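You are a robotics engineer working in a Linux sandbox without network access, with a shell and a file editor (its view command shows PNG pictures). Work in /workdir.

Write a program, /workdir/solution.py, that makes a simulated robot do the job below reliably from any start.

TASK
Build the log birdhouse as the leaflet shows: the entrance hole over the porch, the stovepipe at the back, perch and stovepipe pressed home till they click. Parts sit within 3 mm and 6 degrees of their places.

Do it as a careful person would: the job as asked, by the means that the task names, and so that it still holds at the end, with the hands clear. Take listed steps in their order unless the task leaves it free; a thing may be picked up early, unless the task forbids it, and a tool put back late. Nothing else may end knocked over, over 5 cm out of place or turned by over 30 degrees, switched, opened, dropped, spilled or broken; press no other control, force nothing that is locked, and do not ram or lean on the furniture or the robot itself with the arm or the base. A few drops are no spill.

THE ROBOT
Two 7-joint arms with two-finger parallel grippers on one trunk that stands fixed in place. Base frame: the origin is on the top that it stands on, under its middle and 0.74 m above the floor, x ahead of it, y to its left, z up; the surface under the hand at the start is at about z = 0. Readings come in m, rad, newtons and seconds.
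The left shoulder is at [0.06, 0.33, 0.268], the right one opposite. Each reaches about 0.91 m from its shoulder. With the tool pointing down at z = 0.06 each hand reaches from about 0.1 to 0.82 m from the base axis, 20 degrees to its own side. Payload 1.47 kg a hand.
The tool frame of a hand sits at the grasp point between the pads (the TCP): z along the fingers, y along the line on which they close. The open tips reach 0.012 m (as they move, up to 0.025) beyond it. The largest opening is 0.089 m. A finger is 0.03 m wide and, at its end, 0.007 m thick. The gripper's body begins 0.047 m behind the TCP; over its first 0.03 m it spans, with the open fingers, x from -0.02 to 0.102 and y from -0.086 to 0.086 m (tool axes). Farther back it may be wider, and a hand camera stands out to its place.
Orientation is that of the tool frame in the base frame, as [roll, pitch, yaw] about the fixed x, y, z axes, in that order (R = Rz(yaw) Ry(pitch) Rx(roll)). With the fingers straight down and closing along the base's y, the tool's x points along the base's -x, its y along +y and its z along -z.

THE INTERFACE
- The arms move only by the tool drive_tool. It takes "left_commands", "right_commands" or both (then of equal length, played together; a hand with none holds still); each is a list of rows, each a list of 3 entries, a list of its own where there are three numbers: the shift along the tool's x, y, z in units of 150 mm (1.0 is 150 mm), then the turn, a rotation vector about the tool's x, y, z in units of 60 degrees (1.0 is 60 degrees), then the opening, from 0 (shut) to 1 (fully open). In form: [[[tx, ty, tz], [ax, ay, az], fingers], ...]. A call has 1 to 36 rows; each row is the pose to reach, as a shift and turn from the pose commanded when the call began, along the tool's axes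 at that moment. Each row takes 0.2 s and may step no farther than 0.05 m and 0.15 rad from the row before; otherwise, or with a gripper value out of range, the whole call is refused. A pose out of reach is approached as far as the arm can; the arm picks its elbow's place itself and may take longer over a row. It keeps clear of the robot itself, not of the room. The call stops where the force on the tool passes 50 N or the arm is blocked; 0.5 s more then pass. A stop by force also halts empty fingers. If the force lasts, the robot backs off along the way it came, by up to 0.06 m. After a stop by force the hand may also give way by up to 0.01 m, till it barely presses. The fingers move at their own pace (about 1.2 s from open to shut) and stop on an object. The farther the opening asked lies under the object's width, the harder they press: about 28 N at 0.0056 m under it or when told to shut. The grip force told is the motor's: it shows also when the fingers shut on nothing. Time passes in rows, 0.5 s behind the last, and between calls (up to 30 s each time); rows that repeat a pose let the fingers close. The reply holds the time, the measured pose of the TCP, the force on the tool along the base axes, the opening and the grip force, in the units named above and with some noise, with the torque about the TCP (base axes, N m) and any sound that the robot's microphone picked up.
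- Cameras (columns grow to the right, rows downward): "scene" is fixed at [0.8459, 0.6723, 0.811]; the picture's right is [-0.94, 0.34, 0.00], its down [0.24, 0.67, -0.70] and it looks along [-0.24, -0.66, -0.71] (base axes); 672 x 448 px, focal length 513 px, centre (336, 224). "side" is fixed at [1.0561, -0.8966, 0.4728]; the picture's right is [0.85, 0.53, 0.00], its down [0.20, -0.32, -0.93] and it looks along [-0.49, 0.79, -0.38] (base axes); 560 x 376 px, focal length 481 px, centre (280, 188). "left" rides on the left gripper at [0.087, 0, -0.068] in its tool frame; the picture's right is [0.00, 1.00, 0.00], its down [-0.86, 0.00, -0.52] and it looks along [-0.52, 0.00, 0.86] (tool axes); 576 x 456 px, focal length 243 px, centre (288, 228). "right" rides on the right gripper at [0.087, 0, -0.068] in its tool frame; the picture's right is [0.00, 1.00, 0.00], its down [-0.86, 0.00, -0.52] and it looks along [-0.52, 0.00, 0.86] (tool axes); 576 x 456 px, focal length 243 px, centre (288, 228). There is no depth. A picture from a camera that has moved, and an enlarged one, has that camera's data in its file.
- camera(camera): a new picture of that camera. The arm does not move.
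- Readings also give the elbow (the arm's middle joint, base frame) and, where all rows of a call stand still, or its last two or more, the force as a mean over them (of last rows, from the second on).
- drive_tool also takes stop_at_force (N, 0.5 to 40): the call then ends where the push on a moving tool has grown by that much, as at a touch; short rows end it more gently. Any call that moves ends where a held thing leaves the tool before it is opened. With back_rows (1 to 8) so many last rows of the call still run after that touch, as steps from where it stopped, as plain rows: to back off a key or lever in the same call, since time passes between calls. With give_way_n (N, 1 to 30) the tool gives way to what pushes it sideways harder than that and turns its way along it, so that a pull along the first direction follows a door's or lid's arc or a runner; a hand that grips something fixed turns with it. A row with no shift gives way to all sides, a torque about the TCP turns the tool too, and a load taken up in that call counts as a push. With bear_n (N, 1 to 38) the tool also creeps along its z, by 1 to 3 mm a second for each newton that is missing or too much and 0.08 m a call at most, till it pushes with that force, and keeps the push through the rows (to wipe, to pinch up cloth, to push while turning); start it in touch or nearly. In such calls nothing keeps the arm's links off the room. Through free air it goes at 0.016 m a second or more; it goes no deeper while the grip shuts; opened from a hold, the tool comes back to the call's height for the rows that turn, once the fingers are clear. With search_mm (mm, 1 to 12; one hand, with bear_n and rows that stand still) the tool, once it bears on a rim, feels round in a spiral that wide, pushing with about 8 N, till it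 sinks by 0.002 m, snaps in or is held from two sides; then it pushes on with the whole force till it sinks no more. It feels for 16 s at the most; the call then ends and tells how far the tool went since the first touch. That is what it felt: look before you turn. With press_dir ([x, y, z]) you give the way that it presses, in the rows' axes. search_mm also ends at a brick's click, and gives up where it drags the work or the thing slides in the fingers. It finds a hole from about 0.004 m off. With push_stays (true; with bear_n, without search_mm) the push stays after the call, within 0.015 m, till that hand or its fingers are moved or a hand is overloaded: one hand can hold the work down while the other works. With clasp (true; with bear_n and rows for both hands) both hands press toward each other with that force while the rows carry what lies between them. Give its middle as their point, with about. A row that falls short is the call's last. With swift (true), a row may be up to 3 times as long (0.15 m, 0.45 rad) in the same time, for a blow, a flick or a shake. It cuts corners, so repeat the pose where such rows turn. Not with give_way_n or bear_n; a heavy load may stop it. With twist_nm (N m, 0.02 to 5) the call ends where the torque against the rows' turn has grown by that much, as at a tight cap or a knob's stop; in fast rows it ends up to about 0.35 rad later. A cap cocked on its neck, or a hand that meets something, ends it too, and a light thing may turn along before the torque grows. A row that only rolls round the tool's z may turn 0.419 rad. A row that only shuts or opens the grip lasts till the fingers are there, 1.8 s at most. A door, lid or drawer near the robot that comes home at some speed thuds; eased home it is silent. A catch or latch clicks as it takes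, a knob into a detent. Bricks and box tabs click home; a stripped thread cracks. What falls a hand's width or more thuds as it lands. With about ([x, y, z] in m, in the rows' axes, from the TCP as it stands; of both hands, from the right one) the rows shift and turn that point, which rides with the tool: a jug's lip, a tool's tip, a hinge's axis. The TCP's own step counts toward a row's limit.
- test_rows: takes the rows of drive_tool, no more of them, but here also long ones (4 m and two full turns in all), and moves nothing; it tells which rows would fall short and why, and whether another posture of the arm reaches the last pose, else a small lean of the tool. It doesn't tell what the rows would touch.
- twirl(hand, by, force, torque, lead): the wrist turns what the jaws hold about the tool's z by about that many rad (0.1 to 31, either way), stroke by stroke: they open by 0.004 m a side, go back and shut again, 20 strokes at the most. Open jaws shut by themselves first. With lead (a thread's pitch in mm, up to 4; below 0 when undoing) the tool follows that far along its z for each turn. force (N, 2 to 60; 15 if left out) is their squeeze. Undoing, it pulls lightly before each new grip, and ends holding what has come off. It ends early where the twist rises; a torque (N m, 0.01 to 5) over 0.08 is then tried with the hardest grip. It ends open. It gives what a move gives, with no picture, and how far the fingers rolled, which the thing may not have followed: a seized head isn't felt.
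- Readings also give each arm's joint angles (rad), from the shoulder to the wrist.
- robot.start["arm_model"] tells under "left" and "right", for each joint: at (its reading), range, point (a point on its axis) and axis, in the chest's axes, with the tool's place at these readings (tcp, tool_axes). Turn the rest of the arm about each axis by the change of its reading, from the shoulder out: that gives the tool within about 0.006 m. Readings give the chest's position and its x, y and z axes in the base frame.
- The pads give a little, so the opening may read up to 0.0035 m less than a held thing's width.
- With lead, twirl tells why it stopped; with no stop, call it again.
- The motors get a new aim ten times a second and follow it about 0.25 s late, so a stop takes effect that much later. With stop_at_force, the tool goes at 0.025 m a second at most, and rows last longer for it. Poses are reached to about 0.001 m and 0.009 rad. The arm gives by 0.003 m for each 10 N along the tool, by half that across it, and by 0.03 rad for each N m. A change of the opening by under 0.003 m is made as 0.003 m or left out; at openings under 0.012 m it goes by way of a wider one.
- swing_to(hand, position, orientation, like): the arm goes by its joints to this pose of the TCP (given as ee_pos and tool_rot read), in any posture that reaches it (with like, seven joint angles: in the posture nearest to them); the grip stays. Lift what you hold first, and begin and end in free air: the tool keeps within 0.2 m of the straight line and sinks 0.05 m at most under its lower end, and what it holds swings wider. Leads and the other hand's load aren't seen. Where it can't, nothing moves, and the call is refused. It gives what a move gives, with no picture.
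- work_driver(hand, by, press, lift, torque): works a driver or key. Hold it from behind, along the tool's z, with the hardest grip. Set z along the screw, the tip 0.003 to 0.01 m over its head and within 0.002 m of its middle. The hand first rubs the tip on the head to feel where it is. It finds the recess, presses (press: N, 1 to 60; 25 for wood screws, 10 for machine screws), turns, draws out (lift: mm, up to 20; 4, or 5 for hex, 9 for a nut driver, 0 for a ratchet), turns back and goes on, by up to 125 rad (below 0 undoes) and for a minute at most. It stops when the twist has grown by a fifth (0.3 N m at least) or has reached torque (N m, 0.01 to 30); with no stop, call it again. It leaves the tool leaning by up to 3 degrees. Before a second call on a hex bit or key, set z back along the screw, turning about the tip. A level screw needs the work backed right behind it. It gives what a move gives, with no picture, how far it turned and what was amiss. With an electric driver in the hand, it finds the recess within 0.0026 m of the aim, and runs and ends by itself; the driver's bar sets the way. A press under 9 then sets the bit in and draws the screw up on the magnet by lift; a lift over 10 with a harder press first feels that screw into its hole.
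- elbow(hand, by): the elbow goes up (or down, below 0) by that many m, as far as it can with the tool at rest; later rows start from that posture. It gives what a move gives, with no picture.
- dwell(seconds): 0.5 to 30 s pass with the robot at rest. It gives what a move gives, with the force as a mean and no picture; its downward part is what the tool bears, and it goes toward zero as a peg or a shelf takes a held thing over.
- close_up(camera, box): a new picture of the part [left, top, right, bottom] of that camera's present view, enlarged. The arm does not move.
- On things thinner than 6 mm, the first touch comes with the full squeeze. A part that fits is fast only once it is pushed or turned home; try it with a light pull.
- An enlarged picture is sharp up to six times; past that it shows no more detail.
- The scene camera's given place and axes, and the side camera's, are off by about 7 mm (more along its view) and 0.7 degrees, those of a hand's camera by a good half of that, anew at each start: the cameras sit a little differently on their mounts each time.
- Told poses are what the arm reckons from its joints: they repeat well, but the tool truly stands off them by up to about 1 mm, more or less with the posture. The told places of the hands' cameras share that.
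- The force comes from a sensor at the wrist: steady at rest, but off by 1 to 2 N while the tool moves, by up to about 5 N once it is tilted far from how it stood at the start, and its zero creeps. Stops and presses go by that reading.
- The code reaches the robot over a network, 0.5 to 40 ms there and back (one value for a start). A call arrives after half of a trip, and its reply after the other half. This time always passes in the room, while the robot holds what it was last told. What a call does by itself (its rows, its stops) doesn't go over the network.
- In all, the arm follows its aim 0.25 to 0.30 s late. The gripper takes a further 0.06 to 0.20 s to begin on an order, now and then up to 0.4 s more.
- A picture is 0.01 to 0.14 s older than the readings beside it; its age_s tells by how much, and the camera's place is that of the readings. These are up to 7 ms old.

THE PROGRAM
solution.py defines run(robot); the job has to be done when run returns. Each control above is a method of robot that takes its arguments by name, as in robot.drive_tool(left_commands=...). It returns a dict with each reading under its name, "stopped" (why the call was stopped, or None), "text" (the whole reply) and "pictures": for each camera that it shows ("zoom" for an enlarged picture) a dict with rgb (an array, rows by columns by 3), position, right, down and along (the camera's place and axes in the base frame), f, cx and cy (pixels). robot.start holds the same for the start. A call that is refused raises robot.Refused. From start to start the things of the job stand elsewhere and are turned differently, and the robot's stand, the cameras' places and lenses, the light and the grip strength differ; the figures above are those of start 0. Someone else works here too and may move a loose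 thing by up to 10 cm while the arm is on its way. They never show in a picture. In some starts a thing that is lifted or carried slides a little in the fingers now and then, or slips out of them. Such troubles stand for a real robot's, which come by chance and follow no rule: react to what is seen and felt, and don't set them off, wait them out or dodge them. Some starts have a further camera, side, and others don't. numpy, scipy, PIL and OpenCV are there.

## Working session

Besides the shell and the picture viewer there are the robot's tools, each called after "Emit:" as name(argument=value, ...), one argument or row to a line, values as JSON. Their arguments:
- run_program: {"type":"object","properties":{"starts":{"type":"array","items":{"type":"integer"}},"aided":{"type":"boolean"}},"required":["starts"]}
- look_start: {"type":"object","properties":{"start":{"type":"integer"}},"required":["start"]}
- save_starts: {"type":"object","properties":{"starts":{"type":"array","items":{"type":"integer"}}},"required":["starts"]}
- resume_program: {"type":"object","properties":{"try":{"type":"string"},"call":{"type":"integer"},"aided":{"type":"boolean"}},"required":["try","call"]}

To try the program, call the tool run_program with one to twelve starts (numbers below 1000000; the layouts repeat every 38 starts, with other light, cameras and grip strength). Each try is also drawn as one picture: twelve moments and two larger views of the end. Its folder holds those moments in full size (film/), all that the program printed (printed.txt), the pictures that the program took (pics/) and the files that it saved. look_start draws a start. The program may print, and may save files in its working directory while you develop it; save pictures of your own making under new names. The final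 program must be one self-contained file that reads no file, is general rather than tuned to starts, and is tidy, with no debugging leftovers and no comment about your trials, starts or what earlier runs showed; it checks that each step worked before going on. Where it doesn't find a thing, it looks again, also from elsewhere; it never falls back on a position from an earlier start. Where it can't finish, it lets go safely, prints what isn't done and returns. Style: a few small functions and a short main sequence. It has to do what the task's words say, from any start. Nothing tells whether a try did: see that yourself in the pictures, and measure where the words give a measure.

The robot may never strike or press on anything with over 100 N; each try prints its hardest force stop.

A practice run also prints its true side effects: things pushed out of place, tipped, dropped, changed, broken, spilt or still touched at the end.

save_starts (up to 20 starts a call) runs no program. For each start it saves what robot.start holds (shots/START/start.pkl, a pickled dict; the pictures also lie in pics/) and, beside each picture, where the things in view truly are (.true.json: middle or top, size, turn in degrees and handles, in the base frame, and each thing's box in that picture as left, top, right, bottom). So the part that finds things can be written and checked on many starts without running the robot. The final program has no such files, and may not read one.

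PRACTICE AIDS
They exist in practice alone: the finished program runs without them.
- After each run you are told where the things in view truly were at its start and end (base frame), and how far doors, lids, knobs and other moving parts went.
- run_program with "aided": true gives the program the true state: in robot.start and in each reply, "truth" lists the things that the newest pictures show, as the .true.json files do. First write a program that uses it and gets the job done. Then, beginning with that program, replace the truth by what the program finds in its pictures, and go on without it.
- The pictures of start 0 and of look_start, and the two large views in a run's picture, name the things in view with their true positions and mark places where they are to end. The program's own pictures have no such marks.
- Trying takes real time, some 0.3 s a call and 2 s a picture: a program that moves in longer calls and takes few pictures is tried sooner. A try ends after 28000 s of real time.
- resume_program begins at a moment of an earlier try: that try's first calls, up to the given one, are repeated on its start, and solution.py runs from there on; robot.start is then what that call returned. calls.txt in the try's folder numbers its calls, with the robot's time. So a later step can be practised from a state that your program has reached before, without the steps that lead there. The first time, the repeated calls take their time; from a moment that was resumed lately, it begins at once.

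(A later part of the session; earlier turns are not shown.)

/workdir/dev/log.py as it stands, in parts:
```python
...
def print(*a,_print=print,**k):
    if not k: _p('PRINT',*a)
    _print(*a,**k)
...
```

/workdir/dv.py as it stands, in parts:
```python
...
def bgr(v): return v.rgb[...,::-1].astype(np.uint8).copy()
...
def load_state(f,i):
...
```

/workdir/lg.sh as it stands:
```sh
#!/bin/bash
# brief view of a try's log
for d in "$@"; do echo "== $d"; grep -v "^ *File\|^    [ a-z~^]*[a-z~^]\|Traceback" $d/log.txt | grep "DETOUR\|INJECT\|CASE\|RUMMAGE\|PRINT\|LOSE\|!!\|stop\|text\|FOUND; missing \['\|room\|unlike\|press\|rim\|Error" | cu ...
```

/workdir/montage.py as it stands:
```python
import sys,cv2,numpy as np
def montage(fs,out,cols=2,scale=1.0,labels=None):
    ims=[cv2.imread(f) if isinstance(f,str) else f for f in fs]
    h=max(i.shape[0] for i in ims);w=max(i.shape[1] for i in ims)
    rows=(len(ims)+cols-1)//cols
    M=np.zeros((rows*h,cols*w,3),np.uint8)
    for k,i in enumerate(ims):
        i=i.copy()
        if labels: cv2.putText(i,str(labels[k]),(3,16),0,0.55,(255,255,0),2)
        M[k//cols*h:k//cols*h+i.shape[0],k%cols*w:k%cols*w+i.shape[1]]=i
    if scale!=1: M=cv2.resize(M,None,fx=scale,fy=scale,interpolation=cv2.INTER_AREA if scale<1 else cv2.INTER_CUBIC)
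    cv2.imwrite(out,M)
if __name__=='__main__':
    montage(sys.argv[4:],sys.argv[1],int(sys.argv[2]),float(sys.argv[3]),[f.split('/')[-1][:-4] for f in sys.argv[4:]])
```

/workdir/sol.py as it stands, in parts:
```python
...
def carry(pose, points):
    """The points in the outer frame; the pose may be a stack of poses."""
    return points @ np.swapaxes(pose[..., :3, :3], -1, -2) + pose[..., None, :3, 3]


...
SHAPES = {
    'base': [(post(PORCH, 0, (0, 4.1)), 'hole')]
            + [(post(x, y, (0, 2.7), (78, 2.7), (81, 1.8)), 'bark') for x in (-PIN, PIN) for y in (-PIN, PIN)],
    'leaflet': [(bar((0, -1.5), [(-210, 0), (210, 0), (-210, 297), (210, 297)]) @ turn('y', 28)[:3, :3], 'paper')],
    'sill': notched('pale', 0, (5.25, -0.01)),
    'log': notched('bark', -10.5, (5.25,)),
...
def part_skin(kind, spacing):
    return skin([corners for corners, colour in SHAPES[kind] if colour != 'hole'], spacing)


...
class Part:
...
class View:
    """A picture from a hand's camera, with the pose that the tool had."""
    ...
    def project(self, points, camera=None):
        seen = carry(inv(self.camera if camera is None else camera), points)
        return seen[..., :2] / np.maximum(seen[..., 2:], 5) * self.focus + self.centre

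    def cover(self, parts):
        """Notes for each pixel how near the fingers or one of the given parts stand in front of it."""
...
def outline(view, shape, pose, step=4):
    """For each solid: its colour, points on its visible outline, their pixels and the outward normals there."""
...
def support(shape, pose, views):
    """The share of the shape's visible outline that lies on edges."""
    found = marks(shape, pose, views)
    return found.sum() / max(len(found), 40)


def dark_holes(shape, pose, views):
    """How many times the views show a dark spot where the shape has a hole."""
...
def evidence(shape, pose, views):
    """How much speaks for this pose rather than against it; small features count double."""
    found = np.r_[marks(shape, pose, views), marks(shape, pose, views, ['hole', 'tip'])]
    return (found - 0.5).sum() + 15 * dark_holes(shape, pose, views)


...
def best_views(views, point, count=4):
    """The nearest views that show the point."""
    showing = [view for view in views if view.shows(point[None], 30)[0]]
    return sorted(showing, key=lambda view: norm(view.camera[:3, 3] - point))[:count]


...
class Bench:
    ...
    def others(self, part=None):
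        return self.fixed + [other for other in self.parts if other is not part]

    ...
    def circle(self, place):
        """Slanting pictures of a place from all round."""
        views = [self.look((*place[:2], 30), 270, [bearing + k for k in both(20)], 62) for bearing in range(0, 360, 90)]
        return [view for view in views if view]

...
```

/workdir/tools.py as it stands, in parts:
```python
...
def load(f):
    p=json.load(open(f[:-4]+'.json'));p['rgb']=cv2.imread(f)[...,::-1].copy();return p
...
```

Emit:
run_program(
  starts=[43,44,47,48],
  aided=true,
)

```text
start 43: the program ran to its end; ended at 1945 s after 1156 calls; force stops 0; side effects: none; picture: runs/045_start43/film.png
truly, at the start (base frame, m): split sill log middle [0.686, 0.05, 0.014], turned 90.0 degrees; split sill log middle [0.634, 0.05, 0.014], turned 90.0 degrees; notched log middle [0.683, -0.114, 0.02], turned -93.0 degrees; notched log middle [0.677, -0.309, 0.02], turned -100.0 degrees; notched log middle [0.616, -0.15, 0.02], turned 90.0 degrees; notched log middle [0.609, -0.377, 0.02], turned -79.0 degrees; notched log middle [0.562, -0.15, 0.02], turned 90.0 degrees; notched log middle [0.562, -0.32, 0.02], turned 90.0 degrees; notched log middle [0.508, -0.15, 0.02], turned 90.0 degrees; notched log middle [0.508, -0.32, 0.02], turned 90.0 degrees; notched log middle [0.454, -0.15, 0.02], turned 90.0 degrees; notched log middle [0.454, -0.32, 0.02], turned 90.0 degrees; notched log middle [0.4, -0.15, 0.02], turned 90.0 degrees; notched log middle [0.371, -0.349, 0.02], turned -49.0 degrees; entrance gable middle [0.492, 0.246, 0.049], turned -151.0 degrees; plain gable middle [0.641, 0.279, 0.049], turned -151.0 degrees
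truly, at the end (base frame, m): split sill log middle [0.466, 0.002, 0.026], turned 180.0 degrees; split sill log middle [0.466, 0.097, 0.026], turned 0.0 degrees; notched log middle [0.513, 0.05, 0.054], turned -91.0 degrees; notched log middle [0.513, 0.05, 0.075], turned 90.0 degrees; notched log middle [0.465, 0.002, 0.043], turned 0.0 degrees; notched log middle [0.465, 0.097, 0.086], turned 0.0 degrees; notched log middle [0.466, 0.098, 0.043], turned -1.0 degrees; notched log middle [0.465, 0.001, 0.065], turned 0.0 degrees; notched log middle [0.513, 0.049, 0.032], turned -90.0 degrees; notched log middle [0.466, 0.098, 0.065], turned 179.0 degrees; notched log middle [0.465, 0.001, 0.086], turned 180.0 degrees; notched log middle [0.417, 0.05, 0.054], turned -90.0 degrees; notched log middle [0.417, 0.05, 0.032], turned 90.0 degrees; notched log middle [0.417, 0.05, 0.075], turned 89.0 degrees; entrance gable middle [0.514, 0.049, 0.126], turned 90.0 degrees; plain gable middle [0.417, 0.049, 0.126], turned 89.0 degrees
perch: injected
sill: the right arm was stopped (stopped in row 3 (right hand): the held thing left the tool; the commanded pose is now the measured one)
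sill: injected
log: the right arm was stopped (stopped (right hand): the held thing left the tool; the commanded pose is now the measured one)
log: injected
log: the log is not where it was
log: the log is not where it was
log: injected
log: the log is not where it was
entrance gable: the left arm was stopped (stopped (left hand): the held thing left the tool; the commanded pose is now the measured one)
entrance gable: the right arm was stopped (stopped in row 3 (right hand): the held thing left the tool; the commanded pose is now the measured one)
entrance gable: the right arm was stopped (stopped in row 3 (right hand): the held thing left the tool; the commanded pose is now the measured one)
entrance gable: the right arm was stopped (stopped in row 3 (right hand): the held thing left the tool; the commanded pose is now the measured one)
END real 3023 leant 0

start 44: the program ran to its end; ended at 1609 s after 1024 calls; force stops 0; side effects: none; picture: runs/045_start44/film.png
truly, at the start (base frame, m): split sill log middle [0.686, -0.05, 0.014], turned 90.0 degrees; split sill log middle [0.634, -0.05, 0.014], turned 90.0 degrees; notched log middle [0.701, -0.255, 0.02], turned -114.0 degrees; notched log middle [0.674, -0.505, 0.019], turned 70.0 degrees; notched log middle [0.616, -0.25, 0.02], turned 90.0 degrees; notched log middle [0.616, -0.42, 0.02], turned 90.0 degrees; notched log middle [0.562, -0.25, 0.02], turned 90.0 degrees; notched log middle [0.562, -0.42, 0.02], turned 90.0 degrees; notched log middle [0.508, -0.25, 0.02], turned 90.0 degrees; notched log middle [0.508, -0.42, 0.02], turned 90.0 degrees; notched log middle [0.454, -0.25, 0.02], turned 90.0 degrees; notched log middle [0.454, -0.42, 0.02], turned 90.0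 degrees; notched log middle [0.4, -0.25, 0.02], turned 90.0 degrees; notched log middle [0.4, -0.42, 0.02], turned 90.0 degrees; entrance gable middle [0.465, 0.085, 0.049], turned -180.0 degrees; plain gable middle [0.413, 0.186, 0.049], turned -178.0 degrees
truly, at the end (base frame, m): split sill log middle [0.466, -0.002, 0.026], turned 180.0 degrees; split sill log middle [0.466, -0.097, 0.026], turned 0.0 degrees; notched log middle [0.514, -0.05, 0.054], turned -90.0 degrees; notched log middle [0.418, -0.049, 0.075], turned -90.0 degrees; notched log middle [0.466, -0.002, 0.086], turned 0.0 degrees; notched log middle [0.514, -0.05, 0.075], turned -90.0 degrees; notched log middle [0.465, -0.098, 0.043], turned 0.0 degrees; notched log middle [0.466, -0.098, 0.065], turned -180.0 degrees; notched log middle [0.514, -0.05, 0.032], turned -90.0 degrees; notched log middle [0.466, -0.097, 0.086], turned 0.0 degrees; notched log middle [0.466, -0.001, 0.043], turned 0.0 degrees; notched log middle [0.466, -0.002, 0.065], turned 180.0 degrees; notched log middle [0.418, -0.049, 0.032], turned 90.0 degrees; notched log middle [0.417, -0.049, 0.054], turned -90.0 degrees; entrance gable middle [0.513, -0.05, 0.126], turned 90.0 degrees; plain gable middle [0.417, -0.05, 0.126], turned 90.0 degrees
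perch: injected
sill: injected
log: injected
log: injected
log: the log sits oddly in the fingers
log: injected
log: the log is not where it was
log: the log is not where it was
log: the log is not where it was
log: the log did not go all the way down
entrance gable: injected
entrance gable: the entrance gable was not found
entrance gable: the gable is not where it was
entrance gable: the entrance gable was not found
entrance gable: the gable is not where it was
entrance gable: the gable did not go all the way down
stovepipe: injected
END real 3061 leant 0

start 47: the program ran to its end; ended at 835 s after 488 calls; force stops 0; side effects: none; picture: runs/045_start47/film.png
truly, at the start (base frame, m): split sill log middle [0.716, 0.053, 0.012], turned 77.0 degrees; split sill log middle [0.634, -0.05, 0.014], turned 90.0 degrees; notched log middle [0.67, -0.25, 0.02], turned 90.0 degrees; notched log middle [0.67, -0.42, 0.02], turned 90.0 degrees; notched log middle [0.616, -0.25, 0.02], turned 90.0 degrees; notched log middle [0.616, -0.42, 0.02], turned 90.0 degrees; notched log middle [0.562, -0.25, 0.02], turned 90.0 degrees; notched log middle [0.562, -0.42, 0.02], turned 90.0 degrees; notched log middle [0.508, -0.25, 0.02], turned 90.0 degrees; notched log middle [0.508, -0.42, 0.02], turned 90.0 degrees; notched log middle [0.454, -0.25, 0.02], turned 90.0 degrees; notched log middle [0.454, -0.42, 0.02], turned 90.0 degrees; notched log middle [0.4, -0.25, 0.02], turned 90.0 degrees; notched log middle [0.4, -0.42, 0.02], turned 90.0 degrees; entrance gable middle [0.594, 0.113, 0.049], turned 95.0 degrees; plain gable middle [0.418, 0.176, 0.049], turned -178.0 degrees
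truly, at the end (base frame, m): split sill log middle [0.53, 0.139, 0.014], turned -90.0 degrees; split sill log middle [0.484, -0.012, 0.026], turned 147.0 degrees; notched log middle [0.67, -0.25, 0.02], turned 90.0 degrees; notched log middle [0.67, -0.42, 0.02], turned 90.0 degrees; notched log middle [0.616, -0.25, 0.02], turned 90.0 degrees; notched log middle [0.616, -0.42, 0.02], turned 90.0 degrees; notched log middle [0.562, -0.25, 0.02], turned 90.0 degrees; notched log middle [0.562, -0.42, 0.02], turned 90.0 degrees; notched log middle [0.508, -0.25, 0.02], turned 90.0 degrees; notched log middle [0.508, -0.42, 0.02], turned 90.0 degrees; notched log middle [0.454, -0.25, 0.02], turned 90.0 degrees; notched log middle [0.454, -0.42, 0.02], turned 90.0 degrees; notched log middle [0.4, -0.25, 0.02], turned 90.0 degrees; notched log middle [0.4, -0.42, 0.02], turned 90.0 degrees; entrance gable middle [0.594, 0.113, 0.049], turned 95.0 degrees; plain gable middle [0.418, 0.176, 0.049], turned -179.0 degrees
sill: the right arm was stopped (stopped in row 3 (right hand): the held thing left the tool; the commanded pose is now the measured one)
sill: injected
sill: the sill did not go all the way down
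sill: the sill did not go all the way down
sill: the right arm was stopped (stopped (right hand): the held thing left the tool; the commanded pose is now the measured one)
sill: the sill is not where it was
sill: the sill did not go all the way down
sill: the sill did not go all the way down
sill: the sill did not go all the way down
Stopped: the sill could not be put in. Not put in: sill, sill, log, log, log, log, log, log, log, log, log, log, log, log, entrance gable, plain gable, roof, stovepipe.
END real 1367 leant 0

start 48: the program ran to its end; ended at 936 s after 543 calls; force stops 0; side effects: none; picture: runs/045_start48/film.png
truly, at the start (base frame, m): split sill log middle [0.686, -0.05, 0.014], turned 90.0 degrees; split sill log middle [0.634, -0.05, 0.014], turned 90.0 degrees; notched log middle [0.696, -0.22, 0.02], turned 130.0 degrees; notched log middle [0.694, -0.481, 0.02], turned -113.0 degrees; notched log middle [0.616, -0.25, 0.02], turned 90.0 degrees; notched log middle [0.616, -0.42, 0.02], turned 90.0 degrees; notched log middle [0.56, -0.224, 0.02], turned -90.0 degrees; notched log middle [0.562, -0.42, 0.02], turned 90.0 degrees; notched log middle [0.508, -0.25, 0.02], turned 90.0 degrees; notched log middle [0.508, -0.42, 0.02], turned 90.0 degrees; notched log middle [0.454, -0.25, 0.02], turned 90.0 degrees; notched log middle [0.454, -0.42, 0.02], turned 90.0 degrees; notched log middle [0.4, -0.25, 0.02], turned 90.0 degrees; notched log middle [0.371, -0.404, 0.02], turned -138.0 degrees; entrance gable middle [0.553, 0.112, 0.049], turned -112.0 degrees; plain gable middle [0.402, 0.147, 0.049], turned 163.0 degrees
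truly, at the end (base frame, m): split sill log middle [0.465, -0.098, 0.026], turned 0.0 degrees; split sill log middle [0.464, -0.002, 0.026], turned -1.0 degrees; notched log middle [0.52, -0.202, 0.036], turned 1.0 degrees; notched log middle [0.694, -0.481, 0.02], turned -113.0 degrees; notched log middle [0.464, -0.002, 0.043], turned 180.0 degrees; notched log middle [0.616, -0.42, 0.02], turned 90.0 degrees; notched log middle [0.513, -0.05, 0.032], turned 90.0 degrees; notched log middle [0.562, -0.42, 0.02], turned 90.0 degrees; notched log middle [0.417, -0.05, 0.032], turned 90.0 degrees; notched log middle [0.508, -0.42, 0.02], turned 90.0 degrees; notched log middle [0.49, -0.138, 0.035], turned 89.0 degrees; notched log middle [0.454, -0.42, 0.02], turned 90.0 degrees; notched log middle [0.39, -0.278, 0.02], turned 90.0 degrees; notched log middle [0.371, -0.404, 0.02], turned -138.0 degrees; entrance gable middle [0.553, 0.112, 0.049], turned -112.0 degrees; plain gable middle [0.402, 0.147, 0.049], turned 163.0 degrees
perch: injected
log: the log is not where it was
log: the log is not where it was
log: injected
log: the log is not where it was
log: the log did not go all the way down
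log: the log did not go all the way down
log: the log did not go all the way down
log: the log did not go all the way down
log: injected
log: the log did not go all the way down
Stopped: the log could not be put in. Not put in: log, log, log, log, log, log, log, log, log, entrance gable, plain gable, roof, stovepipe.
END real 1961 leant 0
```

```bash
cd /workdir; W=260 N=120 ./lg.sh runs/045_start{43,47} | grep -v "press\|rim\|heard\|stop:\|PRINT.*injected"
```

```text
== runs/045_start43
  88  158s INJECT perch [582.9 177.2 117.1] f 0.66
  88  158s LOSE perch [582.9 177.2 117.1]
  96  171s CASE 90 views 2 truth [] found [('perch', 499, 148, 17, -102, 3)]
  96  171s DETOUR perch left w14 cost 8.4 at [505.3 178.7  15.8] to [530.  400.   15.8] tilt 22/22 G [20.8 -0.  23.6] open 24 real 358
 145  259s    room 1.08 [0.391, 0.667, -0.272, 1.801, 1.278, 1.248, 0.74]
 146  260s    room 1.08 [0.391, 0.668, -0.272, 1.801, 1.278, 1.246, 0.738]
 147  261s    room 1.07 [0.346, 0.628, -0.3, 1.801, 1.223, 1.307, 0.752]
 197  345s PRINT sill: the right arm was stopped (stopped in row 3 (right hand): the held thing left the tool; the commanded pose is now the measured one)
 197  345s LOSE sill [684.6  50.8 118.8]
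 206  360s CASE 199 views 1 truth [(' sill log', 685, 49, 14, 89.0, 0)] found [('sill', 685, 48, 14, 89, 0)]
 223  398s INJECT sill [522.8  16.  111.2] f 0.65
 223  398s LOSE sill [522.8  16.  111.2]
 279  487s RUMMAGE sill [522.8  16.  111.2] [array([541.1,  17.2,  20.2])]
 279  487s CASE 225 views 14 truth [(' sill log', 542, 17, 26, 140.0, 0)] found [('sill', 541, 17, 25, 139, 0)]
 279  487s DETOUR sill left w22 cost 5.7 at [541.1  17.2  20. ] to [550. 180.   9.] tilt 0/0 G [-35.   -0.   26.9] open 32 real 730
 394  680s    unlike [0.456, -0.007, -0.028, 2.309, 0.009, 0.836, -1.157] [0.74, 0.33, 0.0, 1.87, 0.01, 0.93, 0.38]
 394  680s PRINT log: the right arm was stopped (stopped (right hand): the held thing left the tool; the commanded pose is now the measured one)
 394  680s LOSE log [ 453.4 -149.4  124.4]
 402  692s CASE 396 views 2 truth [('tched log', 508, -152, 20, 90.0, 90)] found [('log', 507, -152, 20, 90, 89)]
 514  886s INJECT log [472.9  16.2 124.6] f 0.76
 514  886s LOSE log [472.9  16.2 124.6]
 570  977s RUMMAGE log [472.9  16.2 124.6] [array([450. , -35.7,  47.7])]
 570  977s CASE 516 views 14 truth [('tched log', 451, -36, 49, 113.0, 155)] found [('log', 450, -36, 48, 113, 26)]
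 654 1130s PRINT log: the log is not where it was
 702 1200s DETOUR log right w22 cost 11.7 at [ 506.8 -151.9   19.8] to [ 560.  -100.    19.8] tilt 21/24 G [ -5.2 -23.1   6.4] open 32 real 1707
 729 1265s PRINT log: the log is not where it was
 745 1290s INJECT log [480.7 -13.8 149.8] f 0.73
 745 1290s LOSE log [480.7 -13.8 149.8]
 757 1313s CASE 747 views 2 truth [('tched log', 550, -214, 20, -154.0, 90)] found [('log', 548, -214, 20, 26, 88)]
 757 1313s DETOUR log right w22 cost 10.2 at [ 548.3 -213.7   19.8] to [ 550.  -210.    19.8] tilt 15/18 G [  0.  -20.9   6.5] open 32 real 1878
 785 1379s PRINT log: the log is not where it was
 834 1445s PRINT entrance gable: the left arm was stopped (stopped (left hand): the held thing left the tool; the commanded pose is now the measured one)
 834 1445s LOSE gable [501.6 157.8 127.2]
 842 1456s CASE 836 views 2 truth [('nce gable', 524, 213, 18, 159.0, 95)] found [('gable', 523, 213, 16, 159, 97)]
 842 1456s DETOUR-PASS gable left w78 cost 8.2 at [513.3 186.7  19.8] to [630.   0. 220.] tilt 16/43 G [ 7.5 17.  28.4] open 87.8 real 2058
 914 1569s PRINT entrance gable: the right arm was stopped (stopped in row 3 (right hand): the held thing left the tool; the commanded pose is now the measured one)
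 914 1569s LOSE gable [ 560.7 -151.1  124.2]
 922 1577s CASE 916 views 2 truth [('nce gable', 558, -152, 49, -60.0, 0)] found [('gable', 557, -152, 48, -60, 0)]
 952 1626s PRINT entrance gable: the right arm was stopped (stopped in row 3 (right hand): the held thing left the tool; the commanded pose is now the measured one)
 952 1626s LOSE gable [ 558.  -152.1  131.9]
 960 1634s CASE 954 views 2 truth [('nce gable', 549, -136, 49, -60.0, 0)] found [('gable', 548, -136, 48, 120, 0)]
 989 1683s PRINT entrance gable: the right arm was stopped (stopped in row 3 (right hand): the held thing left the tool; the commanded pose is now the measured one)
 989 1683s LOSE gable [ 547.2 -135.9  123.2]
 997 1691s CASE 991 views 2 truth [('nce gable', 548, -136, 49, -60.0, 0)] found [('gable', 548, -136, 48, 120, 0)]
1097 1829s DETOUR stovepipe left w16 cost 12.0 at [599.4 408.9  15.4] to [490.  410.   15.4] tilt 7/7 G [12.   0.  20.4] open 26 real 2680
1156 1945s PRINT END real 3023 leant 0
== runs/045_start47
 114  201s LOSE sill [715.6  53.4   6.5]
 122  213s CASE 114 views 1 truth [(' sill log', 701, 51, 14, 90.0, 0)] found [('sill', 702, 52, 14, 89, 0)]
 137  242s PRINT sill: the right arm was stopped (stopped in row 3 (right hand): the held thing left the tool; the commanded pose is now the measured one)
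 137  242s LOSE sill [634.1 -49.7 110.9]
 145  256s CASE 139 views 2 truth [(' sill log', 632, -51, 14, 89.0, 0)] found [('sill', 633, -50, 14, 89, 0)]
 161  284s INJECT sill [481.4  -9.8 111.2] f 0.81
 161  284s LOSE sill [481.4  -9.8 111.2]
 200  339s CASE 163 views 10 truth [(' sill log', 489, -10, 26, 147.0, 180)] found [('sill', 382, -305, 14, 90, 0)]
 200  339s DETOUR sill right w22 cost 9.8 at [702.1  51.6   9. ] to [470.  90.   9.] tilt 12/12 G [-48.6  -0.   28.7] open 32 real 494
 256  440s PRINT sill: the sill did not go all the way down
 297  512s PRINT sill: the sill did not go all the way down
 299  516s PRINT sill: the right arm was stopped (stopped (right hand): the held thing left the tool; the commanded pose is now the measured one)
 299  516s LOSE sill [625.6 -44.7 112.8]
 307  530s CASE 301 views 2 truth [(' sill log', 631, -49, 14, -102.0, 180), (' sill log', 486, -11, 26, 147.0, 180)] found [('sill', 630, -48, 14, 78, 180)]
 307  530s DETOUR-PASS sill right w22 cost 3.2 at [630.4 -48.4  19.5] to [630.   0. 220.] tilt 20/82 G [-31.8  -0.  -21.4] open 27 real 839
 359  606s PRINT sill: the sill is not where it was
 392  661s PRINT sill: the sill did not go all the way down
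 436  739s PRINT sill: the sill did not go all the way down
 477  812s PRINT sill: the sill did not go all the way down
 477  812s PRINT Stopped: the sill could not be put in. Not put in: sill, sill, log, log, log, log, log, log, log, log, log, log, log, log, entrance gable, plain gable, roof, stovepipe.
 488  835s PRINT END real 1367 leant 0
```

```bash
cd /workdir; W=260 N=120 ./lg.sh runs/045_start{44,48} | grep -v "press\|rim\|heard\|stop:\|PRINT.*injected"
```

```text
== runs/045_start44
  86  151s INJECT perch [581.3 124.4 110.1] f 0.43
  86  151s LOSE perch [581.3 124.4 110.1]
  94  161s LOSE stovepipe [569.1 122.1  15.3]
  94  161s CASE 88 views 2 truth [] found [('perch', 562, 59, 17, 31, 3), ('stovepipe', 586, 131, 18, 5, 7)]
 141  236s INJECT sill [604.  -37.1 107.9] f 0.30
 141  236s LOSE sill [604.  -37.1 107.9]
 150  248s CASE 143 views 2 truth [(' sill log', 608, -32, 26, 114.0, 2)] found [('sill', 608, -33, 25, 114, 3)]
 150  248s DETOUR sill left w22 cost 4.9 at [607.9 -33.6  20.2] to [590. 210.   9.] tilt 3/0 G [35.  -0.  26.9] open 32 real 398
 347  543s INJECT log [ 582.  -142.4  118.5] f 0.46
 347  543s LOSE log [ 582.  -142.4  118.5]
 355  556s CASE 349 views 2 truth [('tched log', 586, -155, 20, 9.0, 42)] found [('log', 586, -155, 20, 8, 51)]
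 423  668s INJECT log [ 458.5 -285.5  118.5] f 0.28
 423  668s LOSE log [ 458.5 -285.5  118.5]
 431  676s CASE 425 views 2 truth [('tched log', 457, -296, 20, 115.0, 0)] found [('log', 458, -297, 20, 114, 0)]
 467  737s PRINT log: the log sits oddly in the fingers
 471  747s LOSE log [ 550.5 -230.    24.7]
 480  758s CASE 473 views 2 truth [('tched log', 597, -229, 20, -180.0, 0)] found [('log', 598, -230, 20, 0, 0)]
 495  789s INJECT log [ 510.6 -143.8  118.5] f 0.56
 495  789s LOSE log [ 510.6 -143.8  118.5]
 503  800s LOSE log [ 586.2 -155.2   19.7]
 503  800s CASE 497 views 2 truth [('tched log', 589, -173, 20, 16.0, 42), ('tched log', 520, -167, 20, -164.0, 42)] found [('log', 589, -175, 20, 15, 52), ('log', 521, -168, 20, 16, 43)]
 579  930s DETOUR log right w22 cost 7.9 at [ 589.4 -174.6   19.7] to [ 560.  -270.    19.8] tilt 0/22 G [32.  17.3 13.4] open 32 real 1385
 607  986s PRINT log: the log is not where it was
 682 1102s PRINT log: the log did not go all the way down
 747 1191s INJECT gable [511.9 -46.5 123. ] f 0.84
 751 1201s LOSE gable [570.9 240.1  34.8]
 760 1210s CASE 753 views 2 truth [('nce gable', 561, 227, 49, -119.0, 0)] found [('gable', 569, 237, 48, 61, 0)]
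 772 1233s PRINT entrance gable: the entrance gable was not found
 784 1250s LOSE gable [568.7 235.5  19.6]
 784 1250s PRINT entrance gable: the gable is not where it was
 790 1259s CASE 784 views 2 truth [('nce gable', 561, 227, 49, -119.0, 0)] found [('gable', 566, 232, 48, -119, 0)]
 802 1282s PRINT entrance gable: the entrance gable was not found
 814 1296s LOSE gable [565.3 229.7  19.6]
 814 1296s PRINT entrance gable: the gable is not where it was
 820 1303s CASE 814 views 2 truth [('nce gable', 561, 227, 49, -119.0, 0)] found [('gable', 562, 226, 48, -120, 0)]
 865 1378s PRINT entrance gable: the gable did not go all the way down
 976 1531s INJECT stovepipe [427.6 -31.4 204.5] f 0.83
 976 1531s LOSE stovepipe [427.6 -31.4 204.5]
 992 1556s CASE 978 views 2 truth [] found [('stovepipe', 463, 130, 18, 84, 7)]
1024 1609s PRINT END real 3061 leant 0
== runs/045_start48
  85  153s INJECT perch [578.3  26.6 115. ] f 0.75
  85  153s LOSE perch [578.3  26.6 115. ]
  93  164s CASE 87 views 2 truth [] found [('perch', 566, -20, 28, -100, 3)]
 123  212s DETOUR sill left w22 cost 5.4 at [634.1 -49.9   8.9] to [590. 250.   9.] tilt 0/0 G [35.   0.  26.9] open 32 real 349
 169  278s DETOUR sill left w22 cost 8.5 at [685.8 -49.7   9. ] to [540. 220.   9.] tilt 12/12 G [48.6  0.  28.7] open 32 real 428
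 248  388s PRINT log: the log is not where it was
 264  420s INJECT log [ 427.9 -104.9  123.4] f 0.64
 264  420s LOSE log [ 427.9 -104.9  123.4]
 272  431s CASE 266 views 2 truth [('tched log', 480, -133, 35, 73.0, 45), ('tched log', 389, -278, 20, 90.0, 0)] found [('log', 471, -170, 21, 71, 88)]
 325  528s PRINT log: the log is not where it was
 355  589s PRINT log: the log did not go all the way down
 394  659s PRINT log: the log did not go all the way down
 433  734s PRINT log: the log did not go all the way down
 472  808s PRINT log: the log did not go all the way down
 494  844s INJECT log [ 495.3 -196.8  118.6] f 0.23
 494  844s LOSE log [ 495.3 -196.8  118.6]
 502  855s LOSE log [ 471.  -170.    21.1]
 502  855s CASE 496 views 2 truth [('tched log', 547, -256, 20, 47.0, 0), ('tched log', 490, -138, 35, 89.0, 48), ('tched log', 390, -278, 20, 90.0, 0)] found [('log', 548, -255, 20, 47, 0), ('log', 749, -391, 11, 90, 0)]
 534  920s PRINT log: the log did not go all the way down
 534  920s PRINT Stopped: the log could not be put in. Not put in: log, log, log, log, log, log, log, log, log, entrance gable, plain gable, roof, stovepipe.
 538  930s LOSE log [ 519.7 -200.3   43. ]
 543  936s PRINT END real 1961 leant 0
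```

```bash
cd /workdir; awk '$1>=449 && $1<=471' runs/045_start44/log.txt | cut -c1-190; echo; awk '$1>=636 && $1<=712' runs/045_start44/log.txt | grep -v "press\|bed" | cut -c1-190; echo; awk '$1>=822 && $1<=900' runs/045_start44/log.txt | grep -v "bed" | cut -c1-190
```

```text
 449  710s  feel (8,) short 0.0 [-0.3  0.1 -0.6] F [ 0.   0.2 -0.6]
 450  713s  feel (4, 1) short 2.1 [-0.1  0.2  2.1] F [-0.2  0.3  0.1]
 453  715s  seat [ 0.4  0.1 -0.1  0.   0.1  0.2] sup 0.83
 453  715s STEP log
 453  715s FETCH log right w22 cost 1.0 at [ 508.7 -421.3   19.6] to [465.2 -98.9  64.1] tilt 0/0 G [-0.   0.  19.4] open 32 real 1025
 458  726s  refine log True sup 0.91 [-0.2 -0.3  0.  -0.   0.   0.2] z 19.6 roll -0
 459  728s  feel (6,) short 0.0 [-0.4  0.1  0.1] F [-0.1  0.  -0.4]
 460  730s  feel (4, 1) short 0.0 [-0.1 -0.  -0.3] F [-0.1 -0.2 -0.4]
 463  732s  inhand None gap 22.0 sup 0.94 slip [ 0.1 -0.2 -0.8 -0.2  0.  -0.6] vs goal [-45.3 322.3 -33.3  -0.2   0.2 -90.9]
 463  732s  fetched None gap 22.0 q3 -0.63
 467  737s  inhand the log sits oddly in the fingers gap 22.4 sup 0.34 slip [0. 0. 0. 0. 0. 0.] vs goal [-1.2  3.4 60.9  0.8 11.6 -0.3]
 467  737s PRINT log: the log sits oddly in the fingers
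 470  745s  feel (8,) short 0.0 [ 0.6 -0.1  1.1] F [-1.  -0.6  2.6]
 471  747s  feel (4, 1) short 7.4 [0.3 0.1 7.4] F [0.3 0.1 0.3]
 471  747s LOSE log [ 550.5 -230.    24.7]

 637 1034s  refine log True sup 0.94 [-0.8 -0.1  0.1 -5.6  0.   0. ] z 19.8 roll 48
 639 1036s  refine log True sup 0.91 [ 0.5  0.1 -0.2 -3.1  0.   0. ] z 19.7 roll 44
 639 1036s  fetched the log is not where it was gap 32.0 q3 -0.29
 639 1036s PRINT log: the log is not where it was
 639 1036s FETCH log right w22 cost 4.6 at [ 520.5 -167.8   19.7] to [465.2 -98.9  85.9] tilt 21/33 G [ 5.2 11.8 20.9] open 32 real 1539
 643 1043s  refine log True sup 0.96 [ 0.1  0.2 -0.2  2.4  0.   0. ] z 19.7 roll 47
 645 1044s  refine log True sup 0.94 [ 0.3 -0.2  0.2 -2.2 -0.  -0. ] z 19.7 roll 45
 646 1047s  feel (6,) short 0.0 [ 0.1 -0.6  0.2] F [-0.3  0.4 -0.4]
 647 1048s  feel (4, 1) short 0.0 [ 0.6 -0.1 -0. ] F [-0.3  0.3 -0.5]
 650 1051s  inhand None gap 22.8 sup 0.57 slip [-0.6  1.   1.9 -4.6  8.  -4.8] vs goal [ 55.7 -69.5 -51.8  38.6  15.   13.7]
 650 1051s  fetched None gap 22.8 q3 -0.22
 655 1057s  inhand None gap 22.8 sup 0.66 slip [-0.5  0.2  1.1 -1.3 -1.9  0.6] vs goal [-1.4  1.2 70.4 -1.1 -1.9  0.6]
 657 1059s  inhand None gap 22.8 sup 0.54 slip [ 0.3  0.1  0.2  1.7  0.1 -0.2] vs goal [ 0.5 -0.3 33.   1.6  0.1 -0. ]
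 660 1063s  feel (3.5, 1.5) short 4.8 [0.2 1.2 4.6] F [-0.5  1.1  0. ]
 662 1064s  inhand None gap 22.4 sup 0.64 slip [-0.2  1.1  2.6 -0.7 -0.3  0.3] vs goal [-0.7  0.3 35.2 -0.8 -0.1  0.4]
 664 1066s  inhand None gap 22.4 sup 0.66 slip [ 0.2 -0.8 -1.8  2.2  1.4 -0.6] vs goal [ 0.6 -0.8 30.7  2.3  1.2 -0.6]
 666 1068s  inhand None gap 22.4 sup 0.63 slip [-0.   0.1  0.1  0.5  0.2 -0. ] vs goal [ 0.6  0.7 33.2  0.5  0.3 -0. ]
 669 1072s  feel (3.5, 1.5) short 3.2 [-0.6 -0.4  3.1] F [-0.2  0.8 -0.8]
 670 1074s  feel (8,) short 7.3 [-0.6  0.6  7.3] F [-0.1  0.9  0.5]
 676 1088s  inhand None gap 21.6 sup 0.77 slip [ 1.  -1.3 -3.6  2.5 -0.5  0.1] vs goal [ 1.2 -0.9 10.6  1.9 -0.6  0.4]
 682 1102s  inhand None gap 21.6 sup 0.82 slip [-0.   0.1 -0.   3.2 -0.  -0. ] vs goal [ 1.2 -0.8 10.4  5.  -0.7  0.4]
 682 1102s PRINT log: the log did not go all the way down
 687 1112s  feel (8,) short 0.0 [-0.2 -0.1  0.2] F [-0.2  0.3 -0.8]
 688 1115s  feel (4, 1) short 0.8 [0.2 0.3 0.8] F [-0.7  0.7 -0.2]
 690 1117s FETCH log right w22 cost 1.0 at [ 480.1 -199.7   22. ] to [465.2 -98.9  85.9] tilt 0/0 G [-0.  -0.  19.4] open 32 real 1924
 694 1123s  refine log True sup 0.79 [-1.7  1.7 -2.3  0.1  0.1  1.1] z 19.7 roll -0
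 696 1124s  refine log True sup 0.76 [-0.3  0.1 -0.  -0.  -0.   0. ] z 19.7 roll -0
 697 1127s  feel (6,) short 0.0 [0.1 0.4 0.3] F [-0.6  0.6 -0.1]
 698 1128s  feel (4, 1) short 0.0 [-0.1  0.2  0.6] F [-0.3  0.4 -0.2]
 701 1131s  inhand None gap 22.0 sup 0.95 slip [-0.1 -0.1 -2.2 -0.6  0.1 -0.5] vs goal [-17.5 101.5 -56.2  -0.4  -0.1   1.4]
 701 1131s  fetched None gap 22.0 q3 -0.14
 705 1136s  inhand None gap 22.0 sup 0.90 slip [-0.  -0.  -0.1  0.2  0.  -0.1] vs goal [-0.5  0.2 37.4  0.1  0.2 -0.1]
 707 1138s  inhand None gap 22.0 sup 0.92 slip [ 0.   0.  -0.1  0.2  0.  -0. ] vs goal [-0.1 -0.4 32.6  0.3  0.2 -0.2]
 710 1143s  feel (3.5, 1.5) short 0.0 [ 0.  -0.3 -0.3] F [-0.2 -0.1 -0.4]
 711 1144s  feel (8,) short 0.0 [ 0.  -0.1 -0.2] F [ 0.6 -1.2  0. ]
 712 1145s  feel (4, 1) short 6.5 [-0.3 -0.1  6.4] F [-0.5  0.3 -0.4]

 826 1318s  refine gable True sup 0.86 [ 0.1  0.1  0.  -0.   0.  -0.1] z 19.6 roll 0
 826 1318s  rim 0.04 [414.2 185.5]
 832 1325s  refine gable True sup 0.71 [-0.2 -0.  -0.1  0.   0.  -0.2] z 19.6 roll 0
 832 1325s  rim 0.33 [562.3 225.7]
 832 1325s FETCH gable left w10 cost 0.3 at [562.3 225.7  19.6] to [513.5 -51.1  97.3] tilt 0/0 G [-0.  -0.  60.8] open 20 real 2206
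 835 1328s  refine gable True sup 0.92 [-0.2 -0.2  0.1  0.  -0.  -0. ] z 19.8 roll 0
 837 1330s  refine gable True sup 0.95 [-0.3  0.2 -0.1 -0.  -0.   0.1] z 19.7 roll 0
 838 1332s  feel (6,) short 0.0 [ 0.2 -0.   0.4] F [-0.2  0.5 -0.9]
 839 1334s  feel (4, 1) short 0.0 [-0.2  0.6  0.3] F [-0.1  0.4 -0.7]
 842 1336s  inhand None gap 10.0 sup 1.00 slip [ 0.4 -0.1 -0.4 -0.  -0.4 -0.1] vs goal [277.5 -47.3 -65.3   0.5  -0.2 150.2]
 842 1336s  fetched None gap 10.0 q3 -0.29
 846 1342s  inhand None gap 10.0 sup 0.93 slip [-0.1 -0.  -0.1 -0.   0.1 -0. ] vs goal [ 0.1  0.1 28.8  0.2  0.4  0.3]
 848 1343s  inhand None gap 10.0 sup 0.89 slip [-0.3 -0.  -0.  -0.   0.2 -0. ] vs goal [-0.7  0.  21.1 -0.3  0.3 -0.2]
 851 1348s  feel (3.5, 1.5) short 0.0 [ 0.  -0.2 -0.2] F [-0.1  0.2 -1.3]
 852 1349s  feel (8,) short 0.0 [ 0.2  0.2 -0.4] F [ 0.   0.4 -1.5]
 853 1350s  feel (4, 1) short 7.9 [ 0.5 -0.1  7.8] F [-0.3  0.6 -0.1]
 854 1353s  press (1.2,) None [514.4 -51.1 164. ] [-0.5  1.3  3.1]
 855 1356s  press (1.8,) None [514.9 -51.4 163.9] [-1.   2.2  6.2]
 856 1359s  press (2.4,) None [514.9 -51.5 164. ] [-0.1  0.9  5.7]
 857 1362s  press (1.5,) None [515.1 -51.6 164. ] [-1.3  2.7  7.7]
 858 1364s  press (2.1,) None [514.8 -51.6 164. ] [0.1 1.  5.3]
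 859 1364s  inhand None gap 10.0 sup 0.91 slip [ 0.2  0.1 -0.   0.1 -0.1 -0. ] vs goal [-0.1 -1.7  5.4 -0.2 -0.1 -0.2]
 860 1367s  press (1.2,) None [515.5 -51.1 163.6] [-2.1  3.4  7.7]
 861 1370s  press (1.8,) None [515.6 -51.2 163.5] [-1.6  3.3  7.7]
 862 1373s  press (2.4,) None [515.4 -51.2 163.5] [-0.2  1.6  5.2]
 863 1376s  press (1.5,) None [515.4 -51.1 163.4] [-0.3  1.8  6.6]
 864 1378s  press (2.1,) None [515.6 -51.2 163.2] [-0.6  2.1  6.8]
 865 1378s  inhand None gap 10.0 sup 0.90 slip [-0.4  0.   0.1  0.1  0.4  0. ] vs goal [-0.7 -1.9  4.6  0.   0.6 -0.2]
 865 1378s PRINT entrance gable: the gable did not go all the way down
 869 1389s  feel (8,) short 0.0 [-0.1 -0.3 -0.2] F [-0.4  0.3 -1.1]
 870 1392s  feel (4, 1) short 2.2 [ 0.2 -0.2  2.2] F [-0.1  0.4 -0.6]
 879 1401s  refine gable True sup 0.86 [-0.3 -0.2 -0.4  0.   0.1 -0. ] z 19.2 roll 0
 879 1401s  rim 0.04 [413.9 185.3]
 885 1409s  refine gable True sup 0.71 [ 0.5  0.5  0.3  0.1  0.3 -0.2] z 19.6 roll 0
 885 1409s  rim 0.30 [562.5 224.6]
 885 1409s FETCH gable left w10 cost 0.8 at [562.5 224.6  19.6] to [513.5 -51.1  97.3] tilt 15/15 G [ 5.3 -0.  62.9] open 20 real 2602
 888 1413s  refine gable True sup 0.98 [-0.1 -0.3  0.1  0.   0.   0.1] z 19.7 roll 0
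 890 1414s  refine gable True sup 0.98 [-0.   0.2 -0.1  0.  -0.  -0. ] z 19.6 roll 0
 891 1417s  feel (6,) short 0.0 [-0.1  0.1  0.5] F [ 0.   0.8 -1.1]
 892 1418s  feel (4, 1) short 0.0 [ 0.  -0.9  0.4] F [-0.2  0.8 -1.1]
 895 1421s  inhand None gap 10.0 sup 0.98 slip [-0.6  0.  -1.6  0.1  0.7 -0.1] vs goal [275.9 -48.  -66.5  -0.9   0.3 150.1]
 895 1421s  fetched None gap 10.0 q3 -0.39
 899 1426s  inhand None gap 10.0 sup 0.93 slip [-0.2  0.   0.2  0.1  0.2 -0.1] vs goal [-0.6  0.6 32.1  0.1  0.3  0. ]
```

```bash
cd /workdir; cat >> dv.py <<'EOF'
def load_case(f):
    s=pickle.load(open(f,'rb'));b=load_state(f,int(f.split('start')[-1].split('/')[0]));A={a.name:a for a in b.arms};V=[]
    b.lost=[Part(k,p) for k,p in s['lost']]
    for n,told,gap,focus,centre,png in s['shots']:
        v=View.__new__(View);v.told,v.arm,v.gap,v.focus,v.centre=told,A[n],gap,focus,centre
        v.rgb=cv2.imdecode(png,1).astype(np.float32);v.size=np.array(v.rgb.shape[1::-1]);v.cover([]);V.append(v)
    return b,V,s
def centre(p):
    s=part_skin(p.kind,9);return carry(p.pose,((s.max(0)+s.min(0))/2)[None])[0]
def crop_at(v,P,items=(),k=2.2,n=360):
    c=v.project(np.array([P],float))[0];M=np.array([[k,0,n/2-k*c[0]],[0,k,n/2-k*c[1]]])
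    im=cv2.warpAffine(bgr(v),M,(n,n),flags=cv2.INTER_CUBIC)
    for (sh,T),col in zip(items,[(255,255,0),(255,0,255),(0,255,0),(0,0,255)]):
        for a in outline(v,sh,T):
            for p in a[2]: cv2.circle(im,tuple(np.round(((p-c)*k+n/2)*16).astype(int).tolist()),10,col,-1,cv2.LINE_AA,4)
    return im
def sheet(ims,w,f='v/a.png'):
    ims=list(ims)
    while len(ims)%w: ims.append(ims[0]*0)
    cv2.imwrite('/workdir/'+f,np.vstack([np.hstack(ims[i:i+w]) for i in range(0,len(ims),w)]))
EOF
cat > t_h.py <<'EOF'
from dv import *
ims=[]
for f,P in [('045_start47/case0163',(489,-10,26)),('045_start47/case0163',(382,-305,14)),('045_start48/case0266',(480,-133,35)),('045_start48/case0496',(490,-138,35)),('045_start48/case0496',(749,-391,11)),('045_start44/case0753',(561,227,49)),('045_start43/case0516',(451,-36,49)),('045_start43/case0225',(542,17,26))]:
    b,V,s=load_case('runs/'+f+'.pkl')
    for v in V: v.cover([])
    near=best_views(V,np.array(P,float),2)
    for v in near: v.cover(b.others())
    for v in near: ims.append(crop_at(v,P,[(SHAPES[k],T) for k,T in s['found']]))
    for k,T in s['found']:
        n=best_views(V,T[:3,3])
        for v in n: v.cover(b.others())
        print(f,k,T[:3,3],len(n),'sup %.2f ev %.0f holes %.1f'%(support(SHAPES[k],T,n),evidence(SHAPES[k],T,n),dark_holes(SHAPES[k],T,n)))
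sheet(ims,4)
EOF
python3 t_h.py
```

```text
045_start47/case0163 sill [ 382.41 -304.76    9.  ] 3 sup 0.37 ev -51 holes 0.0
045_start47/case0163 sill [ 382.41 -304.76    9.  ] 3 sup 0.37 ev -51 holes 0.0
045_start48/case0266 log [ 471.03 -170.03   21.05] 2 sup 0.55 ev 7 holes 0.0
045_start48/case0496 log [ 548.17 -255.05   19.72] 2 sup 0.95 ev 166 holes 3.7
045_start48/case0496 log [ 748.82 -391.22   10.83] 1 sup 0.54 ev 2 holes 0.0
045_start48/case0496 log [ 548.17 -255.05   19.72] 2 sup 0.95 ev 166 holes 3.7
045_start48/case0496 log [ 748.82 -391.22   10.83] 1 sup 0.54 ev 2 holes 0.0
045_start44/case0753 gable [569.01 237.28  19.77] 2 sup 0.75 ev 56 holes 0.0
045_start43/case0516 log [449.98 -35.83  47.68] 4 sup 0.87 ev 259 holes 5.2
045_start43/case0225 sill [541.13  17.21  20.  ] 4 sup 0.75 ev 233 holes 6.9
```

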